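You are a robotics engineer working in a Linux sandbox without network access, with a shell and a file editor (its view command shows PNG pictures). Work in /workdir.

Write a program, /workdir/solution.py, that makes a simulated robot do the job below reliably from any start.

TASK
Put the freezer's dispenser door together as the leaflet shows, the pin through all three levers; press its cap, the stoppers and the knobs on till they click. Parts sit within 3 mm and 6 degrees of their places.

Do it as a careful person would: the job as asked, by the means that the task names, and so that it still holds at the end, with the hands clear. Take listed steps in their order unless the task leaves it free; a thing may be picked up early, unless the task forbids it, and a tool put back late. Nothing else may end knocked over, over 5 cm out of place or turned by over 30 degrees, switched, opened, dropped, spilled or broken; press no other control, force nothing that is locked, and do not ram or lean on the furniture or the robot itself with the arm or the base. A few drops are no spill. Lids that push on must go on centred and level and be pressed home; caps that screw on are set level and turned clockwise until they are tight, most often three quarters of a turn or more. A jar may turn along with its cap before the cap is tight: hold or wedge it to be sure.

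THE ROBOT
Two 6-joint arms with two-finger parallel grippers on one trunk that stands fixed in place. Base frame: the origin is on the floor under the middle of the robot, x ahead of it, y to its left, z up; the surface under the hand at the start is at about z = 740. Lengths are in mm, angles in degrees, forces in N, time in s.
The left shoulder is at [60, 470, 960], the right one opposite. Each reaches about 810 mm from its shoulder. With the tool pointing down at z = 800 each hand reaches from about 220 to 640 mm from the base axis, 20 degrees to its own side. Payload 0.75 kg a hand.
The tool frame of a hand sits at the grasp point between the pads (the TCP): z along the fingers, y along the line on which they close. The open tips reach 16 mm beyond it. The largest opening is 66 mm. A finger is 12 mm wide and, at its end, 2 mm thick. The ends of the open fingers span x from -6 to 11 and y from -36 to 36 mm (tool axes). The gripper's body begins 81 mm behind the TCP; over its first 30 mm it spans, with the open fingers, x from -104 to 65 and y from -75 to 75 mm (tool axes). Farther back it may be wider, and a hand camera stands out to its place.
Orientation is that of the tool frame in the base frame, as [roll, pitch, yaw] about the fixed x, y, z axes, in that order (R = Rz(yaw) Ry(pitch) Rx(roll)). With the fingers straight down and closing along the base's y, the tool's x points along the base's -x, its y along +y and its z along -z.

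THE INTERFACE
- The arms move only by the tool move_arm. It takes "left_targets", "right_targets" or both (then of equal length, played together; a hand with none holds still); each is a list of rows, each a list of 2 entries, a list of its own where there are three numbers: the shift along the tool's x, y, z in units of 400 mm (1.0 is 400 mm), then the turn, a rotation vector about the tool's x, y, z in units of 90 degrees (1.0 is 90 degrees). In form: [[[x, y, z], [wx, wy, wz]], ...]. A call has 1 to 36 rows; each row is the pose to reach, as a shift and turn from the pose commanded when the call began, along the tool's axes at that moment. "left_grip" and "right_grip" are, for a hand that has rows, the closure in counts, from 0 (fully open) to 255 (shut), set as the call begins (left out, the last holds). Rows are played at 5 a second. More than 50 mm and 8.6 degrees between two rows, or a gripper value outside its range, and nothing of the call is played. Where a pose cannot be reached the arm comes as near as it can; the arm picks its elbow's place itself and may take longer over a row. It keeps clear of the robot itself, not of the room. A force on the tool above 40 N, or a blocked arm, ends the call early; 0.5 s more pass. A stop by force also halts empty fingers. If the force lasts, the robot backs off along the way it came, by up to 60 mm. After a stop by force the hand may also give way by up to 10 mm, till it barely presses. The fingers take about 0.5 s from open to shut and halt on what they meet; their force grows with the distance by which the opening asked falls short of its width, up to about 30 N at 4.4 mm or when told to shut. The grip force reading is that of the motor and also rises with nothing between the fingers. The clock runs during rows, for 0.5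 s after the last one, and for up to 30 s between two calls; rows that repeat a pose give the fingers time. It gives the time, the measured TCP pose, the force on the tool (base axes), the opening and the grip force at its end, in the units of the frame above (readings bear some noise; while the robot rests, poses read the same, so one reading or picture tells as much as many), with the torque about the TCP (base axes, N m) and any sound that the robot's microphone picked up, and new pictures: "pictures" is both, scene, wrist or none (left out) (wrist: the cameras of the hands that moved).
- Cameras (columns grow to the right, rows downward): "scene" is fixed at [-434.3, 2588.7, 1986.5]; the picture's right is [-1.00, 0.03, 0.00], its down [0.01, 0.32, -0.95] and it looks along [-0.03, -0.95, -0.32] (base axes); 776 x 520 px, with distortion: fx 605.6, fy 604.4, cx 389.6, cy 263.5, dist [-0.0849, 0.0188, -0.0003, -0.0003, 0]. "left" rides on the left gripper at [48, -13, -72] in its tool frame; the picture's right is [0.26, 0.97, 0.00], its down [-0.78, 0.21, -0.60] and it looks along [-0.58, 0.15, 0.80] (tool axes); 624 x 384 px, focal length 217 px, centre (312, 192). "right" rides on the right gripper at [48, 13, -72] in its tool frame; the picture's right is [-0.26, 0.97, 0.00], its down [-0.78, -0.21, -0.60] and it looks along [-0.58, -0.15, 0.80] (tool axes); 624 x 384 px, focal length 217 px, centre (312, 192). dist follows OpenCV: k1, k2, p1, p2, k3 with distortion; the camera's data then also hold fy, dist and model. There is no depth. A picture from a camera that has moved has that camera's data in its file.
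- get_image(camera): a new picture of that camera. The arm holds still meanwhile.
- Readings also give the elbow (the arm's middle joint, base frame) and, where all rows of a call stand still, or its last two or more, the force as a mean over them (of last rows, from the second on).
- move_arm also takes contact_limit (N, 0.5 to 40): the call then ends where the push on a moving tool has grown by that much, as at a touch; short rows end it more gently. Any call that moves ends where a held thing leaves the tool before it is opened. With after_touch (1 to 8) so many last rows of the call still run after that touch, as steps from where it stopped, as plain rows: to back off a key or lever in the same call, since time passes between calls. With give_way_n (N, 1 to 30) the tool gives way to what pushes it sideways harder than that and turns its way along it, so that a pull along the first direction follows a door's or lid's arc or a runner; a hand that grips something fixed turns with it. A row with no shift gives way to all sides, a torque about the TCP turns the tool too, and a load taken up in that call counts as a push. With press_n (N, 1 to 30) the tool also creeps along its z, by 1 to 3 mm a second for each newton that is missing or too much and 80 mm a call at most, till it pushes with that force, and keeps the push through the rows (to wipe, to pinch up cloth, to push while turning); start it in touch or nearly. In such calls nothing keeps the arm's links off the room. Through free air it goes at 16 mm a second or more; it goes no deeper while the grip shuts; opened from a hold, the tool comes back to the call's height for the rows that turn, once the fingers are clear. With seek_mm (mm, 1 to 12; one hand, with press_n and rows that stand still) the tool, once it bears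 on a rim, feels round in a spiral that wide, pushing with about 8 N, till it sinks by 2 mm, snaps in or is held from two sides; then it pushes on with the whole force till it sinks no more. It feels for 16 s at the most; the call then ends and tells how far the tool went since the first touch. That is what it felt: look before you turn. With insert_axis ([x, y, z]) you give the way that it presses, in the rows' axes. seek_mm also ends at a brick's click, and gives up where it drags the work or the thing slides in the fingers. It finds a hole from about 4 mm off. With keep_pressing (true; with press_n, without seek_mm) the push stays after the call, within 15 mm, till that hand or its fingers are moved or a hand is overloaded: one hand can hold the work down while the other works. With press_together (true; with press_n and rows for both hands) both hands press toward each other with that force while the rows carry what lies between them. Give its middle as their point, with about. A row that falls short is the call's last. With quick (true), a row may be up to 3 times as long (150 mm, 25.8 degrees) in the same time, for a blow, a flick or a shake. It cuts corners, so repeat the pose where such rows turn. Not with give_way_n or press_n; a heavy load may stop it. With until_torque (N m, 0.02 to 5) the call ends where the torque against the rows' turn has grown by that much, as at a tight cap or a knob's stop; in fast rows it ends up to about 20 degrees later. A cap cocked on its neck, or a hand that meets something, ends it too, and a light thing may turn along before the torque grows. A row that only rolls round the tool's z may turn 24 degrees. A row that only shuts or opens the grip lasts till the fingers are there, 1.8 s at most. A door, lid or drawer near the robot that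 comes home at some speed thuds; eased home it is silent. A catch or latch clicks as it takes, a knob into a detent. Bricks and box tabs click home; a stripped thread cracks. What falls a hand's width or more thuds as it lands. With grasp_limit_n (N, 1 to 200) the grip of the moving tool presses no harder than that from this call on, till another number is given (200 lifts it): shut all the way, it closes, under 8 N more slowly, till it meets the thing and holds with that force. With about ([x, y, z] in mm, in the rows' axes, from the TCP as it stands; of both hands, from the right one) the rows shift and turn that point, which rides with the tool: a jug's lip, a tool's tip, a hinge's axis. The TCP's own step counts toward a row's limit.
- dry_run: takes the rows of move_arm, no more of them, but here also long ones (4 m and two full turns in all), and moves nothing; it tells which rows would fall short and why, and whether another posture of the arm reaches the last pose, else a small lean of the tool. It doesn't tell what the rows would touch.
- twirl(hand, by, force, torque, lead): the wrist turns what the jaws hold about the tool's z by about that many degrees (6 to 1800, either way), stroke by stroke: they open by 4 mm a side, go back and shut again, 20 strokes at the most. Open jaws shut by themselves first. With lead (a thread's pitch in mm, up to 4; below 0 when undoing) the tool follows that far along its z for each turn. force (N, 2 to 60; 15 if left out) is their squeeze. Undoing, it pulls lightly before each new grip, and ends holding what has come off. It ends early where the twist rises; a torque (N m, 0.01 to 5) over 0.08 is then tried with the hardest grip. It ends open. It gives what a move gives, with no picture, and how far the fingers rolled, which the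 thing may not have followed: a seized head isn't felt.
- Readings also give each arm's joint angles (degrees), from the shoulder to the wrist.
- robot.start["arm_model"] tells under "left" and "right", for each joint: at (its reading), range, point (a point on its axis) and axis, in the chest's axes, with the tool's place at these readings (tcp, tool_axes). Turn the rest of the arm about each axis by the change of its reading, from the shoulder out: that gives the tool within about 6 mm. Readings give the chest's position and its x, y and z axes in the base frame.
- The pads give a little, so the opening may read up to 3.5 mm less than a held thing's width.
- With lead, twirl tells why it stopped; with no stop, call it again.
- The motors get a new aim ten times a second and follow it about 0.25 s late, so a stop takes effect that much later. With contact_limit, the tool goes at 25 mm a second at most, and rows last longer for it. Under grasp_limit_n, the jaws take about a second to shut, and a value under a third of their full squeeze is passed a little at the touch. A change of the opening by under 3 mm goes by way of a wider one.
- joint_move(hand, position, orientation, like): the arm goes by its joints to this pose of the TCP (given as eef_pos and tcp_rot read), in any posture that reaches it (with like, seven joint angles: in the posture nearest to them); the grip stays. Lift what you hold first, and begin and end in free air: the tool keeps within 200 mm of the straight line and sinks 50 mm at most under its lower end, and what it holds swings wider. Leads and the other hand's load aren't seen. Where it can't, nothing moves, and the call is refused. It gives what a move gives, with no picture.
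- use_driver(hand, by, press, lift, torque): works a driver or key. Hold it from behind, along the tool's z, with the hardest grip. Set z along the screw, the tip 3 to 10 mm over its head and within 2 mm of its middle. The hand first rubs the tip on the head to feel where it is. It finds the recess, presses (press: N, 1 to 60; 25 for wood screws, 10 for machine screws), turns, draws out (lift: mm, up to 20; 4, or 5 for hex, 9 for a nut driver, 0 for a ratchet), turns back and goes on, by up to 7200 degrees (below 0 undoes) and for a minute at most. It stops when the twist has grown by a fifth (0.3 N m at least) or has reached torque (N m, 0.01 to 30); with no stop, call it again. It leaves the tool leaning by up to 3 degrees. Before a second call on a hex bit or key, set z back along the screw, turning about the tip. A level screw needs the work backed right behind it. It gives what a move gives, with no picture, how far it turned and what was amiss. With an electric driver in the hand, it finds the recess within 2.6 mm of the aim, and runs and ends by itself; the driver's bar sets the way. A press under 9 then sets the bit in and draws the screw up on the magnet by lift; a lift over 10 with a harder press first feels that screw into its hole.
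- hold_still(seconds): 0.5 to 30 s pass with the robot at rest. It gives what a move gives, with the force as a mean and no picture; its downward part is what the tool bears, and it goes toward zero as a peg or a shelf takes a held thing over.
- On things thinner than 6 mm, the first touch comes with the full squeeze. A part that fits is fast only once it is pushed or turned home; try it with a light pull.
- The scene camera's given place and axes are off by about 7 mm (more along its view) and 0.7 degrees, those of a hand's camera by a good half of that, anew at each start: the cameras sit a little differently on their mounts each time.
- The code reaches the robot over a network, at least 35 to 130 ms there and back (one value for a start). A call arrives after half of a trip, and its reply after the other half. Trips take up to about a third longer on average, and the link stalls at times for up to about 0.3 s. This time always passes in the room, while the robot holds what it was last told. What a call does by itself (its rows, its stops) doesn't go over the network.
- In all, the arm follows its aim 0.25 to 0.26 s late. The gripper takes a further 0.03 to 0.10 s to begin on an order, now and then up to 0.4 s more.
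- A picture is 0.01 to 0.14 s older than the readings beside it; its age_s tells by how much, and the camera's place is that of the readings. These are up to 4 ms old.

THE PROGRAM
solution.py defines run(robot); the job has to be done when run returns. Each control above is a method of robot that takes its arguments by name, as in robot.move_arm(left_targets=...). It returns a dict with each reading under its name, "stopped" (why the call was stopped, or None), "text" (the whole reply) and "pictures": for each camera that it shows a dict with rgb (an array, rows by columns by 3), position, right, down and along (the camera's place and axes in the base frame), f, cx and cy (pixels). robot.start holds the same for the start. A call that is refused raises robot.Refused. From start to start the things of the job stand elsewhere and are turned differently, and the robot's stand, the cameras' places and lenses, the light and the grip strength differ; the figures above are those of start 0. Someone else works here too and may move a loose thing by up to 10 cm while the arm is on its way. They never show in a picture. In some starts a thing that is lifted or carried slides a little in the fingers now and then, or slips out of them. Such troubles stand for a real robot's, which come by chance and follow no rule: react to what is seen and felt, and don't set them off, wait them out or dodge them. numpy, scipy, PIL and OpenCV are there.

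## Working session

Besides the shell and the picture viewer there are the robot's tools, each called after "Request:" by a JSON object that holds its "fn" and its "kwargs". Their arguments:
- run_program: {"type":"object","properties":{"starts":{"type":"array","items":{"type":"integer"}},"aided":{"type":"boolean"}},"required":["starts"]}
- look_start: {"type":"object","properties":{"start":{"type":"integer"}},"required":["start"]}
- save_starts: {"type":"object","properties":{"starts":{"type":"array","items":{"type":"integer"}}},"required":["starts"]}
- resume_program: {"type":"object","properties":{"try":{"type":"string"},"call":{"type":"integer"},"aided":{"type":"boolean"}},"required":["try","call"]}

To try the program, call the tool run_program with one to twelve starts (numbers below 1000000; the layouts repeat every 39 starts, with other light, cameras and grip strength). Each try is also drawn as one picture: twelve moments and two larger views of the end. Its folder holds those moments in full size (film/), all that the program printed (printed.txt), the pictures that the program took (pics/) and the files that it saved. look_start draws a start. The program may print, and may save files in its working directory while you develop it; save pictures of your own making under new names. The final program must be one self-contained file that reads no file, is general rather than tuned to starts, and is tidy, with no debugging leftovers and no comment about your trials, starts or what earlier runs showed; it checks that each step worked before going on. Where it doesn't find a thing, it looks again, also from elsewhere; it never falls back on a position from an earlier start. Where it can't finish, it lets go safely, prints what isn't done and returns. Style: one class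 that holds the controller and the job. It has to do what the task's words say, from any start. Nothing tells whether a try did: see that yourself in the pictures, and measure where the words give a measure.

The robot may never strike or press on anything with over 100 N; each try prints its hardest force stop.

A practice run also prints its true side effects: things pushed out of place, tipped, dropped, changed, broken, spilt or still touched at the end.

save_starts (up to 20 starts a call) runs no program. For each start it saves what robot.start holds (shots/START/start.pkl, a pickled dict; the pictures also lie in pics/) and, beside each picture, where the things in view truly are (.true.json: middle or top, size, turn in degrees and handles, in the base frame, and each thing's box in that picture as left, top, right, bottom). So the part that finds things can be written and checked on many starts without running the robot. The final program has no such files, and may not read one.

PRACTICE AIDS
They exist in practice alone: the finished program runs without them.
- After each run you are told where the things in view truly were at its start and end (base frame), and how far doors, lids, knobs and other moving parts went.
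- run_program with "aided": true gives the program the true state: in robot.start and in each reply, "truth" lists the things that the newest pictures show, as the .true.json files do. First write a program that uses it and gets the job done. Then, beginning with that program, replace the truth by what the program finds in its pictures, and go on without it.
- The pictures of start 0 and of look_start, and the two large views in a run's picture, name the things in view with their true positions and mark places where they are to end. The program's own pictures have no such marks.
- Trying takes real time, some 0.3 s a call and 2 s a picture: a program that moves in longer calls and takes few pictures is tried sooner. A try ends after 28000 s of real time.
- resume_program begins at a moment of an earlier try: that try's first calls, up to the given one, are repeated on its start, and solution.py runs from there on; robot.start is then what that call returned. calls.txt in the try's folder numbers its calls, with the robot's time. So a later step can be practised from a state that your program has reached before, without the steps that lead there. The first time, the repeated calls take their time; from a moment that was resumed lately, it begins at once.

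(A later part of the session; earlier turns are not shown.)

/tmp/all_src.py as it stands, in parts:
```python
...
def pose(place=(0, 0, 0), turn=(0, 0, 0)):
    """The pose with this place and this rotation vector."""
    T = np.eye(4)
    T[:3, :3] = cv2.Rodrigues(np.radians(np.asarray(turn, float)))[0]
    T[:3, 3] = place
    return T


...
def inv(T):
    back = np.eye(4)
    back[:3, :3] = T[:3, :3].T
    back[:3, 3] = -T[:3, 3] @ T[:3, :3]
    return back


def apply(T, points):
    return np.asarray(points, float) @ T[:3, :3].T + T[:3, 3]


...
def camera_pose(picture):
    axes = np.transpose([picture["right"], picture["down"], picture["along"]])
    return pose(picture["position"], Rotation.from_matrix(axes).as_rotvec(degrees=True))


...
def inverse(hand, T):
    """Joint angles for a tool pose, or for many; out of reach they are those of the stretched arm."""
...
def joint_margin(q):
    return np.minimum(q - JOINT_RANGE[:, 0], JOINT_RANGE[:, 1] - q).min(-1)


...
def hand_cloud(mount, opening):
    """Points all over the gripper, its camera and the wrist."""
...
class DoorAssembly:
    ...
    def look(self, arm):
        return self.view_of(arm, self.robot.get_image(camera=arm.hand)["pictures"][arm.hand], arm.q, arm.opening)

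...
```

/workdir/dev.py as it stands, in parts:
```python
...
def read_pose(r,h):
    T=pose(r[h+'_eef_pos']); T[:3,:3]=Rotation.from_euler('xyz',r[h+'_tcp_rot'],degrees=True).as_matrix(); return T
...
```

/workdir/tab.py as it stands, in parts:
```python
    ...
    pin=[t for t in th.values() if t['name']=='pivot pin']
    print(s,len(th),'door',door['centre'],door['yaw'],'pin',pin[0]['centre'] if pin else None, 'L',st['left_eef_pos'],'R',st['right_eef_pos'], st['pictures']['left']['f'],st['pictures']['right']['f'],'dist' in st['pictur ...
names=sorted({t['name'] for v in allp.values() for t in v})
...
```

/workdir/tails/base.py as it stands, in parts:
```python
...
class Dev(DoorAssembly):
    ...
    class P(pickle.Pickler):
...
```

```bash
cd /workdir && cat > t.py <<'E'
from dev import *
import re
out=pickle.load(open('runs/020_start75/probe.pkl','rb'))
print(out[4][-1][:900])
for h,z,y,head,tilt,Ts,t in out:
    m=re.findall(r'row (\d+): ([^;)]*)',t)
    first=re.search(r'fall short: row (\d+)',t)
    k=int(first.group(1)) if first else None
    q=[inverse(h,T) for T in Ts]
    lim=next((i+1 for i,x in enumerate(q) if joint_margin(x)<0),None)
    print(h,z,y,head,tilt,'first',k,'x',330-10*(k-1) if k else None,'jl',lim,m[:1])
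E
OMP_NUM_THREADS=1 python t.py; grep -n "" runs/019_start75/texts.txt | head -20
```

```text
left hand would fall short: row 8, 9, 10, 11, 12, 13, 14, 15, 16, 17, 18, 19, 20, 21, 22, 23, 24 (row 8: the arm would meet the robot's body; short by 4.0 mm and 0.0 degrees; no clear posture reaches the last pose from here)
left 760 -150 None 20 first 1 x 330 jl 1 [('1', 'joint 2 at its end (1 is at the shoulder')]
left 760 -150 0 0 first 1 x 330 jl 1 [('1', 'joint 2 at its end (1 is at the shoulder')]
left 760 -50 None 20 first 9 x 250 jl None [('9', "the arm would meet the robot's body")]
left 760 -50 0 0 first 11 x 230 jl None [('11', "the arm would meet the robot's body")]
left 760 50 None 20 first 8 x 260 jl None [('8', "the arm would meet the robot's body")]
left 760 50 0 0 first 11 x 230 jl None [('11', "the arm would meet the robot's body")]
left 760 150 None 20 first 8 x 260 jl 11 [('8', "the arm would meet the robot's body")]
left 760 150 0 0 first 11 x 230 jl None [('11', "the arm would meet the robot's body")]
left 760 300 None 20 first 9 x 250 jl 1 [('9', "the arm would meet the robot's body")]
left 760 300 0 0 first 11 x 230 jl None [('11', "the arm would meet the robot's body")]
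left 850 -150 None 20 first 1 x 330 jl 1 [('1', 'joint 2 at its end (1 is at the shoulder')]
left 850 -150 0 0 first 1 x 330 jl 1 [('1', 'the arm is stretched')]
left 850 -50 None 20 first 13 x 210 jl None [('13', "the arm would meet the robot's body")]
left 850 -50 0 0 first 16 x 180 jl None [('16', "the arm would meet the robot's body")]
left 850 50 None 20 first 13 x 210 jl None [('13', "the arm would meet the robot's body")]
left 850 50 0 0 first 16 x 180 jl None [('16', "the arm would meet the robot's body")]
left 850 150 None 20 first 14 x 200 jl None [('14', "the arm would meet the robot's body")]
left 850 150 0 0 first 16 x 180 jl None [('16', "the arm would meet the robot's body")]
left 850 300 None 20 first 14 x 200 jl 22 [('14', "the arm would meet the robot's body")]
left 850 300 0 0 first 16 x 180 jl None [('16', "the arm would meet the robot's body")]
left 980 -150 None 20 first 1 x 330 jl 1 [('1', 'the arm is stretched')]
left 980 -150 0 0 first 1 x 330 jl 1 [('1', 'the arm is stretched')]
left 980 -50 None 20 first None x None jl None []
left 980 -50 0 0 first 1 x 330 jl 1 [('1', 'the arm is stretched')]
left 980 50 None 20 first None x None jl None []
left 980 50 0 0 first None x None jl None []
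left 980 150 None 20 first None x None jl None []
left 980 150 0 0 first None x None jl None []
left 980 300 None 20 first None x None jl None []
left 980 300 0 0 first None x None jl None []
right 760 150 None 20 first 1 x 330 jl 1 [('1', 'the arm would meet the other arm')]
right 760 150 0 0 first 1 x 330 jl 1 [('1', 'the arm would meet the other arm')]
right 760 50 None 20 first 9 x 250 jl None [('9', "the arm would meet the robot's body")]
right 760 50 0 0 first 11 x 230 jl None [('11', "the arm would meet the robot's body")]
right 760 -50 None 20 first 8 x 260 jl None [('8', "the arm would meet the robot's body")]
right 760 -50 0 0 first 11 x 230 jl None [('11', "the arm would meet the robot's body")]
right 760 -150 None 20 first 8 x 260 jl 11 [('8', "the arm would meet the robot's body")]
right 760 -150 0 0 first 11 x 230 jl None [('11', "the arm would meet the robot's body")]
right 760 -300 None 20 first 9 x 250 jl 1 [('9', "the arm would meet the robot's body")]
right 760 -300 0 0 first 11 x 230 jl None [('11', "the arm would meet the robot's body")]
right 850 150 None 20 first 1 x 330 jl 1 [('1', 'the arm would meet the other arm')]
right 850 150 0 0 first 1 x 330 jl 1 [('1', 'the arm would meet the other arm')]
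right 850 50 None 20 first 13 x 210 jl None [('13', "the arm would meet the robot's body")]
right 850 50 0 0 first 1 x 330 jl None [('1', 'the arm would meet the other arm')]
right 850 -50 None 20 first 13 x 210 jl None [('13', "the arm would meet the robot's body")]
right 850 -50 0 0 first 16 x 180 jl None [('16', "the arm would meet the robot's body")]
right 850 -150 None 20 first 14 x 200 jl None [('14', "the arm would meet the robot's body")]
right 850 -150 0 0 first 16 x 180 jl None [('16', "the arm would meet the robot's body")]
right 850 -300 None 20 first 14 x 200 jl 22 [('14', "the arm would meet the robot's body")]
right 850 -300 0 0 first 16 x 180 jl None [('16', "the arm would meet the robot's body")]
right 980 150 None 20 first 1 x 330 jl 1 [('1', 'the arm would meet the other arm')]
right 980 150 0 0 first 1 x 330 jl 1 [('1', 'the arm would meet the other arm')]
right 980 50 None 20 first 1 x 330 jl None [('1', 'the arm would meet the other arm')]
right 980 50 0 0 first 1 x 330 jl 1 [('1', 'the arm would meet the other arm')]
right 980 -50 None 20 first None x None jl None []
right 980 -50 0 0 first None x None jl None []
right 980 -150 None 20 first None x None jl None []
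right 980 -150 0 0 first None x None jl None []
right 980 -300 None 20 first None x None jl None []
right 980 -300 0 0 first None x None jl None []
1:[3] TEXT right joints allow a turn about the tool's z of: [160.0, -180.0]
2:[4] TEXT left joints allow a turn about the tool's z of: [170.0, -170.0]
3:[6] TEXT left joints allow a turn about the tool's z of: [170.0, -170.0]
4:[8] TEXT left joints allow a turn about the tool's z of: [170.0, -170.0]
5:[10] TEXT left joints allow a turn about the tool's z of: [170.0, -170.0]
6:[12] TEXT left joints allow a turn about the tool's z of: [170.0, -170.0]
7:[14] TEXT left joints allow a turn about the tool's z of: [170.0, -170.0]
8:[16] TEXT left joints allow a turn about the tool's z of: [170.0, -170.0]
9:[18] TEXT left joints allow a turn about the tool's z of: [180.0, -160.0]
10:[19] TEXT right joints allow a turn about the tool's z of: [170.0, -170.0]
11:[21] TEXT right joints allow a turn about the tool's z of: [170.0, -170.0]
12:[23] TEXT right joints allow a turn about the tool's z of: [170.0, -170.0]
13:[25] TEXT right joints allow a turn about the tool's z of: [170.0, -170.0]
14:[27] TEXT right joints allow a turn about the tool's z of: [170.0, -170.0]
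15:[29] TEXT right joints allow a turn about the tool's z of: [170.0, -170.0]
16:[31] TEXT right joints allow a turn about the tool's z of: [170.0, -170.0]
17:[33] TEXT right joints allow a turn about the tool's z of: [170.0, -170.0]
18:[35] TEXT right joints allow a turn about the tool's z of: [260.0, -80.0]
19:[37] TEXT right joints allow a turn about the tool's z of: [80.0, -260.0]
20:[39] TEXT right joints allow a turn about the tool's z of: [30.0, -310.0]
```

```bash
cd /workdir && cat > t.py <<'E'
from dev import *
import re
out=pickle.load(open('runs/020_start75/probe.pkl','rb'))
S=pickle.load(open('shots/0/start.pkl','rb'))
for h,z,y,head,tilt,Ts,t in out:
    if 'body' not in t and 'short' in t: continue
    first=re.search(r'fall short: row (\d+)',t); k=int(first.group(1))-1 if first else 23
    m=re.search(r'short by ([\d.]+) mm',t); sh=float(m.group(1)) if m else 0
    mount=inv(read_pose(S,h))@camera_pose(S['pictures'][h]); P=apply(pose(X*sh)@Ts[k],hand_cloud(mount,66))
    print(h,z,y,head,'x %.0f'%(Ts[k][0,3]+sh),[round(P[P[:,2]<top,0].min()) if (P[:,2]<top).any() else None for top in (860,880,900,920,940,960,980)],'hit' if first else 'free')
E
OMP_NUM_THREADS=1 python t.py | head -24
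```

```text
left 760 -50 None x 264 [174, 174, 174, 174, 174, 174, 174] hit
left 760 -50 0 x 238 [169, 169, 169, 169, 169, 169, 169] hit
left 760 50 None x 264 [172, 172, 172, 172, 172, 172, 172] hit
left 760 50 0 x 237 [168, 168, 168, 168, 168, 168, 168] hit
left 760 150 None x 264 [170, 170, 170, 170, 170, 170, 170] hit
left 760 150 0 x 238 [169, 169, 169, 169, 169, 169, 169] hit
left 760 300 None x 261 [169, 169, 169, 168, 163, 160, 157] hit
left 760 300 0 x 237 [168, 168, 168, 168, 168, 168, 168] hit
left 850 -50 None x 213 [163, 150, 142, 128, 126, 125, 125] hit
left 850 -50 0 x 188 [175, 171, 160, 129, 119, 119, 119] hit
left 850 50 None x 213 [162, 150, 140, 127, 124, 123, 123] hit
left 850 50 0 x 187 [174, 170, 159, 128, 118, 118, 118] hit
left 850 150 None x 212 [161, 148, 138, 125, 122, 121, 121] hit
left 850 150 0 x 187 [174, 170, 159, 128, 118, 118, 118] hit
left 850 300 None x 208 [160, 145, 133, 120, 116, 114, 114] hit
left 850 300 0 x 188 [175, 171, 160, 129, 119, 119, 119] hit
left 980 -50 None x 100 [None, None, None, None, None, None, 58] free
left 980 50 None x 100 [None, None, None, None, None, None, 58] free
left 980 50 0 x 100 [None, None, None, None, None, None, 88] free
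left 980 150 None x 100 [None, None, None, None, None, None, 58] free
left 980 150 0 x 100 [None, None, None, None, None, None, 88] free
left 980 300 None x 100 [None, None, None, None, None, None, 58] free
left 980 300 0 x 100 [None, None, None, None, None, None, 88] free
right 760 50 None x 264 [174, 174, 174, 174, 174, 174, 174] hit
```

View /workdir/start0/pics/000_scene.png

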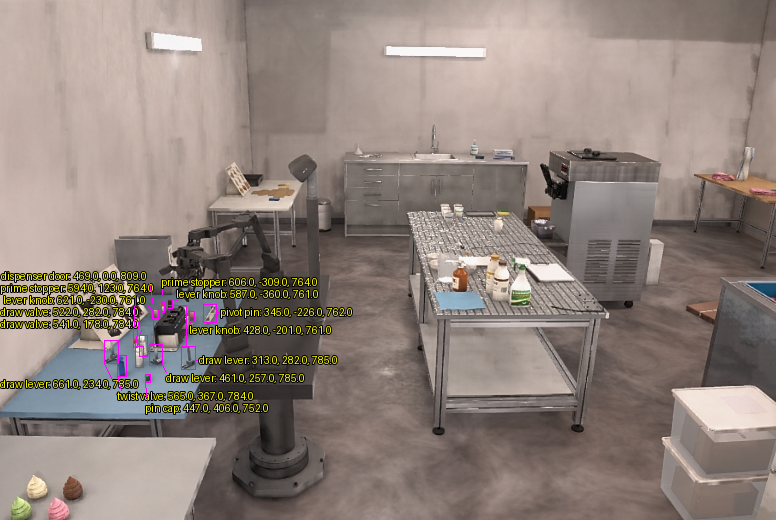

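```bash
cd /workdir && for r in 40 52; do echo == $r; grep -E "fit|RESULT|PLAN|RELAY|RECOVER" runs/019_start$r/notes.txt | cut -c1-110 | awk '{ if ($2=="fit") printf "%s:%s/%d/%d ", substr($3,1,2),$4,$5,$6; else if ($2=="PLAN") printf "\n%s P%s ",$1,substr($4,1,1); else printf "%s ", substr($2,1,3)}'; echo; done; python - <<'E'
import pickle,numpy as np
A=pickle.load(open('allp.pkl','rb'))
P=np.array([t['centre'] for s in range(39) for t in A[s] if t['name'] in ('draw valve','twist valve','prime stopper','draw lever','lever knob','pin cap')])
print(P.min(0),P.max(0),np.sort(P[:,0])[:20])
E
```

```text
== 40

[53] Pl wh:0.61/106/1 wh:0.58/111/3 wh:0.62/111/0 wh:0.63/111/0 wh:0.65/45/0 RES 
[86] Pl bl:0.56/120/1 bl:0.61/118/1 bl:0.61/122/0 bl:0.61/119/0 bl:0.58/66/0 RES 
[117] Pl wh:0.63/131/1 wh:0.56/132/2 wh:0.63/129/0 wh:0.63/128/0 wh:0.64/72/0 RES 
[150] Pr re:0.65/59/1 re:0.6/53/1 REL re:0.58/51/0 
[169] Pl re:0.63/80/1 re:0.6/72/14 re:0.63/69/0 re:0.61/68/0 re:0.65/48/0 RES re:0.67/34/0 RES 
[217] Pr re:0.62/58/0 re:0.62/54/0 re:0.55/55/0 re:0.58/55/0 re:0.65/46/0 RES 
[245] Pl st:0.6/254/1 st:0.62/226/0 st:0.58/226/0 st:0.59/225/0 st:0.58/148/0 st:0.57/175/0 RES 
[278] Pl st:0.56/253/1 st:0.58/226/0 st:0.58/225/0 st:0.58/226/0 st:0.56/152/0 st:0.61/175/0 RES 
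[309] Pl st:0.62/260/0 st:0.6/226/0 st:0.56/227/0 st:0.59/227/0 st:0.56/150/0 st:0.59/192/0 RES 
[341] Pr st:0.53/90/1 st:0.49/34/0 st:0.43/160/0 st:0.42/165/0 st:0.43/162/0 st:0.42/162/0 st:0.54/14/0 RES 
[420] Pl gr:0.62/54/1 gr:0.54/41/2 st:0.41/11/0 gr:0.54/40/0 st:0.38/10/0 gr:0.53/40/0 st:0.0/0/0 gr:0.65/45/0 RES 
[462] Pr cr:0.64/90/1 cr:0.56/72/0 st:0.54/126/0 cr:0.52/73/0 st:0.51/127/2 cr:0.53/74/0 st:0.52/100/0 cr:0.6/89/0 RES 
[492] Pl pi:0.57/85/0 pi:0.54/71/6 st:0.58/110/0 pi:0.5/70/0 st:0.58/112/0 pi:0.52/71/0 st:0.58/83/0 pi:0.6/77/0 RES 
[518] Pr br:0.51/77/2 br:0.54/74/0 st:0.53/128/0 br:0.47/74/0 st:0.53/111/0 br:0.51/74/0 st:0.49/89/0 br:0.56/79/1 RES 
== 52

[53] Pl wh:0.63/105/0 wh:0.6/111/3 wh:0.6/110/0 wh:0.62/109/0 wh:0.63/49/0 RES 
[84] Pl bl:0.62/117/1 bl:0.68/118/0 bl:0.64/119/0 bl:0.64/120/0 bl:0.63/69/0 RES 
[124] Pl wh:0.65/133/1 wh:0.59/129/0 wh:0.62/130/0 wh:0.61/129/1 wh:0.61/129/0 wh:0.57/45/0 RES 
[164] Pr re:0.67/75/0 re:0.64/63/1 re:0.59/63/0 re:0.51/60/0 re:0.61/36/0 RES 
[197] Pr re:0.63/62/1 re:0.62/51/0 re:0.64/53/0 re:0.63/54/0 re:0.63/39/0 RES 
[231] Pl st:0.63/252/0 st:0.66/191/0 st:0.56/192/0 st:0.58/193/0 st:0.55/127/0 st:0.65/178/0 RES 
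[265] Pl st:0.64/257/1 st:0.42/233/61 st:0.23/213/30 st:0.22/214/33 st:0.24/211/26 st:0.24/215/33 st:0.24/212/28 st:0.2/401/22 st:0.13/328/2 st:0.24/399/29 st:0.24/407/37 st:0.26/400/34 REC 
[371] Pr st:0.61/255/1 st:0.63/192/0 st:0.59/193/0 st:0.58/195/0 st:0.54/117/1 st:0.56/174/1 RES 
[402] Pl st:0.6/203/1 st:0.58/169/0 st:0.55/171/0 st:0.57/173/1 st:0.56/173/0 st:0.58/140/0 st:0.57/368/0 st:0.57/357/0 st:0.6/125/0 st:0.66/178/1 RES 
[469] Pr st:0.62/88/0 st:0.53/36/5 st:0.54/131/5 st:0.56/158/0 st:0.54/14/0 RES 
[532] Pr gr:0.67/59/0 gr:0.63/44/0 REL gr:0.62/44/0 
[556] Pl gr:0.65/59/1 gr:0.61/53/0 st:0.33/11/0 gr:0.61/52/0 st:0.22/2/0 gr:0.57/51/0 st:0.27/10/1 gr:0.63/43/0 RES 
[612] Pr cr:0.63/80/1 cr:0.59/79/0 st:0.61/120/0 cr:0.54/79/0 st:0.62/110/0 cr:0.56/79/0 st:0.61/261/0 cr:0.52/141/0 st:0.63/243/0 cr:0.52/146/0 st:0.62/249/0 cr:0.5/150/0 st:0.61/255/1 cr:0.51/153/0 st:0.62/70/0 cr:0.57/78/0 RES 
[675] Pl pi:0.0/86/0 REC 
[710] Pl pi:0.57/82/0 pi:0.52/72/3 st:0.62/69/0 pi:0.5/72/0 st:0.59/66/0 pi:0.51/70/0 st:0.6/74/0 pi:0.59/82/0 RES 
[741] Pr br:0.6/80/0 br:0.57/80/1 st:0.61/120/0 br:0.54/77/0 st:0.59/116/0 br:0.52/77/0 st:0.62/83/0 br:0.55/79/1 RES 
[ 232. -577.  752.] [785. 480. 785.] [232. 241. 243. 250. 260. 268. 269. 271. 272. 273. 282. 282. 282. 282.
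 283. 287. 287. 288. 289. 289.]
```

```bash
cd /workdir && for r in 42 43 62 66 72 75; do echo == $r; cat runs/019_start$r/printed.txt | cut -c1-150 | grep -v "^ " | head -8; grep -v "joints allow" runs/019_start$r/texts.txt | cut -c1-220 | head -6; done
```

```text
== 42
cap: the part can't be gripped in a way that fits its seat
cap: the part can't be gripped in a way that fits its seat
cap: the part can't be gripped in a way that fits its seat
cap: the part can't be gripped in a way that fits its seat
cap: the part can't be gripped in a way that fits its seat
cap: the part can't be gripped in a way that fits its seat
gave up cap
calls 1009 pics 219 cpu 207
[194] TEXT heard: snap
[226] TEXT heard: snap
== 43
^^^^
ValueError: matmul: Input operand 1 has a mismatch in its core dimension 0, with gufunc signature (n?,k),(k,m?)->(n?,m?) (size 4 is different from 1)

calls 128 pics 36 cpu 70
== 62
right valve: the part slipped out of the fingers
KeyError: "LYING {'name': 'draw valve', 'centre': [604.0, 268.0, 753.0], 'size': [26.0, 26.0, 88.0], 'yaw': 135.0, 'tilt': 90, 'foot_top_z': [735.0, 7

calls 189 pics 52 cpu 73
[159] TEXT stopped in row 1 (left hand): the held thing left the tool; the commanded pose is now the measured one
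== 66
right valve: the part slipped out of the fingers
right valve: the part slipped out of the fingers
ValueError: matmul: Input operand 1 has a mismatch in its core dimension 0, with gufunc signature (n?,k),(k,m?)->(n?,m?) (size 4 is different from 1)

calls 210 pics 66 cpu 73
[128] TEXT stopped in row 7 (left hand): the held thing left the tool; the commanded pose is now the measured one
[170] TEXT stopped in row 1 (left hand): the held thing left the tool; the commanded pose is now the measured one
== 72
right valve: the part can't be gripped in a way that fits its seat
right valve: the part can't be gripped in a way that fits its seat
right valve: the part can't be gripped in a way that fits its seat
right valve: the part can't be gripped in a way that fits its seat
right valve: the part can't be gripped in a way that fits its seat
right valve: the part can't be gripped in a way that fits its seat
gave up right valve
calls 707 pics 176 cpu 140
== 75
middle valve: the part slipped out of the fingers
cap: the arm was held up
cap: the arm was stopped on its way
cap: the arm was held up
cap: the arm was held up
cap: the arm was held up
cap: the arm was held up
gave up cap
[101] TEXT stopped in row 1 (left hand): the held thing left the tool; the commanded pose is now the measured one
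[246] TEXT heard: snap
[276] TEXT heard: snap
[466] TEXT left hand out of reach, approached as far as the arm can: row 4 (row 4: the arm would meet the robot's body; short by 10.0 mm and 0.0 degrees)
[467] TEXT left hand out of reach, approached as far as the arm can: row 1 (row 1: the arm would meet the robot's body; short by 3.0 mm and 1.0 degrees)
[468] TEXT left hand out of reach, approached as far as the arm can: row 1 (row 1: the arm would meet the robot's body; short by 13.0 mm and 2.0 degrees)
```

```bash
cd /workdir && cat > t.py <<'E'
from dev import *
for r,n in (('62',159),('66',128),('66',170),('75',101),('52',274)):
    L=pickle.load(open('runs/019_start%s/log.pkl'%r,'rb')); print('==',r,n)
    for k,name,rep in L['log']:
        if n-4<=k<=n+1 and name!='get_image': print(k,name,rep['time'],rep['left_eef_pos'],rep['left_tcp_rot'],rep['left_grip_width'],rep['left_finger_force'],(rep['stopped'] or '')[:30])
        elif n-4<=k<=n+1: print(k,'pic')
    print(*[l for l in open('runs/019_start%s/notes.txt'%r) if 'PLAN' in l and n-25<int(l[1:l.index(']')])<n])
E
OMP_NUM_THREADS=1 python t.py
```

```text
== 62 159
155 move_arm 310.9 [642.5, 291.6, 826.3] [178.6, 18.5, 160.0] 35.7 0.0 
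156 move_arm 312.3 [642.1, 291.2, 827.9] [178.6, 18.2, 160.0] 35.7 0.1 
157 move_arm 314.5 [643.5, 290.6, 829.2] [178.3, 18.6, 159.7] 22.4 22.0 
158 move_arm 316.6 [628.6, 298.2, 880.6] [178.4, 18.9, 160.1] 0.0 17.3 
159 move_arm 317.6 [628.2, 298.7, 880.6] [178.3, 18.7, 160.0] 0.0 17.5 stopped in row 1 (left hand): 
160 move_arm 319.0 [628.3, 298.7, 880.6] [178.3, 18.7, 160.0] 0.0 17.3 
[149] PLAN white left 9.21 [645.6 287.5] tilt 20.23 head -16.14

== 66 128
124 move_arm 273.7 [495.7, 391.5, 853.2] [-178.9, 12.0, 169.3] 35.6 0.0 
125 move_arm 275.5 [499.1, 390.3, 832.6] [-179.0, 11.9, 169.2] 35.6 0.1 
126 move_arm 276.9 [499.2, 390.3, 830.1] [-178.8, 11.6, 169.1] 35.6 0.0 
127 move_arm 278.1 [500.5, 390.3, 830.5] [-178.9, 12.0, 169.1] 23.1 20.9 
128 move_arm 281.2 [496.4, 391.1, 888.4] [-178.7, 13.0, 169.0] 0.0 16.9 stopped in row 7 (left hand): 
129 move_arm 282.6 [498.7, 390.6, 891.3] [-178.8, 13.3, 169.0] 0.0 16.4 
[120] PLAN white left 9.0 [496. 391.] tilt 10.0 head -16.0

== 66 170
166 move_arm 347.0 [500.8, 390.5, 832.9] [-178.9, 11.7, 169.3] 36.3 0.1 
167 move_arm 348.4 [500.5, 389.5, 831.6] [-178.6, 11.7, 169.0] 36.3 0.0 
168 move_arm 349.6 [500.3, 389.5, 831.4] [-178.7, 11.6, 169.0] 22.6 20.4 
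169 move_arm 351.9 [493.7, 391.0, 886.7] [-178.7, 12.3, 168.7] 0.1 16.7 
170 move_arm 352.9 [494.7, 391.2, 887.0] [-178.8, 12.5, 168.7] 0.1 16.5 stopped in row 1 (left hand): 
171 move_arm 354.3 [494.0, 390.9, 886.9] [-178.7, 12.3, 168.7] 0.1 16.6 
[159] PLAN white left 9.0 [498. 391.] tilt 10.0 head -16.0

== 75 101
97 move_arm 170.1 [388.2, 279.9, 825.2] [179.3, 19.6, 146.9] 36.7 0.1 
98 move_arm 172.3 [387.2, 279.5, 824.9] [179.0, 19.4, 146.5] 36.7 0.0 
99 move_arm 173.4 [387.2, 279.4, 824.8] [179.1, 19.5, 146.6] 22.7 23.0 
100 move_arm 175.5 [374.7, 288.0, 877.2] [179.0, 20.0, 146.6] 0.0 18.2 
101 move_arm 176.5 [375.0, 287.9, 877.4] [178.9, 20.1, 146.6] 0.0 17.9 stopped in row 1 (left hand): 
102 move_arm 177.8 [374.9, 288.0, 877.3] [178.9, 20.1, 146.6] 0.0 17.6 
[90] PLAN blue left 0.39 [381. 282.] tilt 20.0 head -32.0

== 52 274
270 move_arm 535.1 [312.7, 343.2, 789.1] [178.5, 19.1, -118.9] 24.0 0.0 
271 move_arm 536.5 [313.3, 342.2, 790.2] [178.8, 19.4, -118.7] 24.0 0.1 
272 move_arm 537.8 [313.7, 342.5, 790.9] [178.9, 19.5, -118.7] 24.0 0.2 
273 move_arm 539.2 [312.7, 343.9, 789.4] [178.3, 19.6, -118.9] 24.0 0.0 
274 move_arm 540.3 [312.5, 344.0, 789.4] [178.2, 19.6, -118.9] 11.2 28.9 
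275 move_arm 542.5 [302.7, 328.7, 841.5] [178.3, 19.6, -118.8] 7.1 29.1 
[265] PLAN steel left 1.0 [319.7 333.7] tilt 20.0 head 61.0
```

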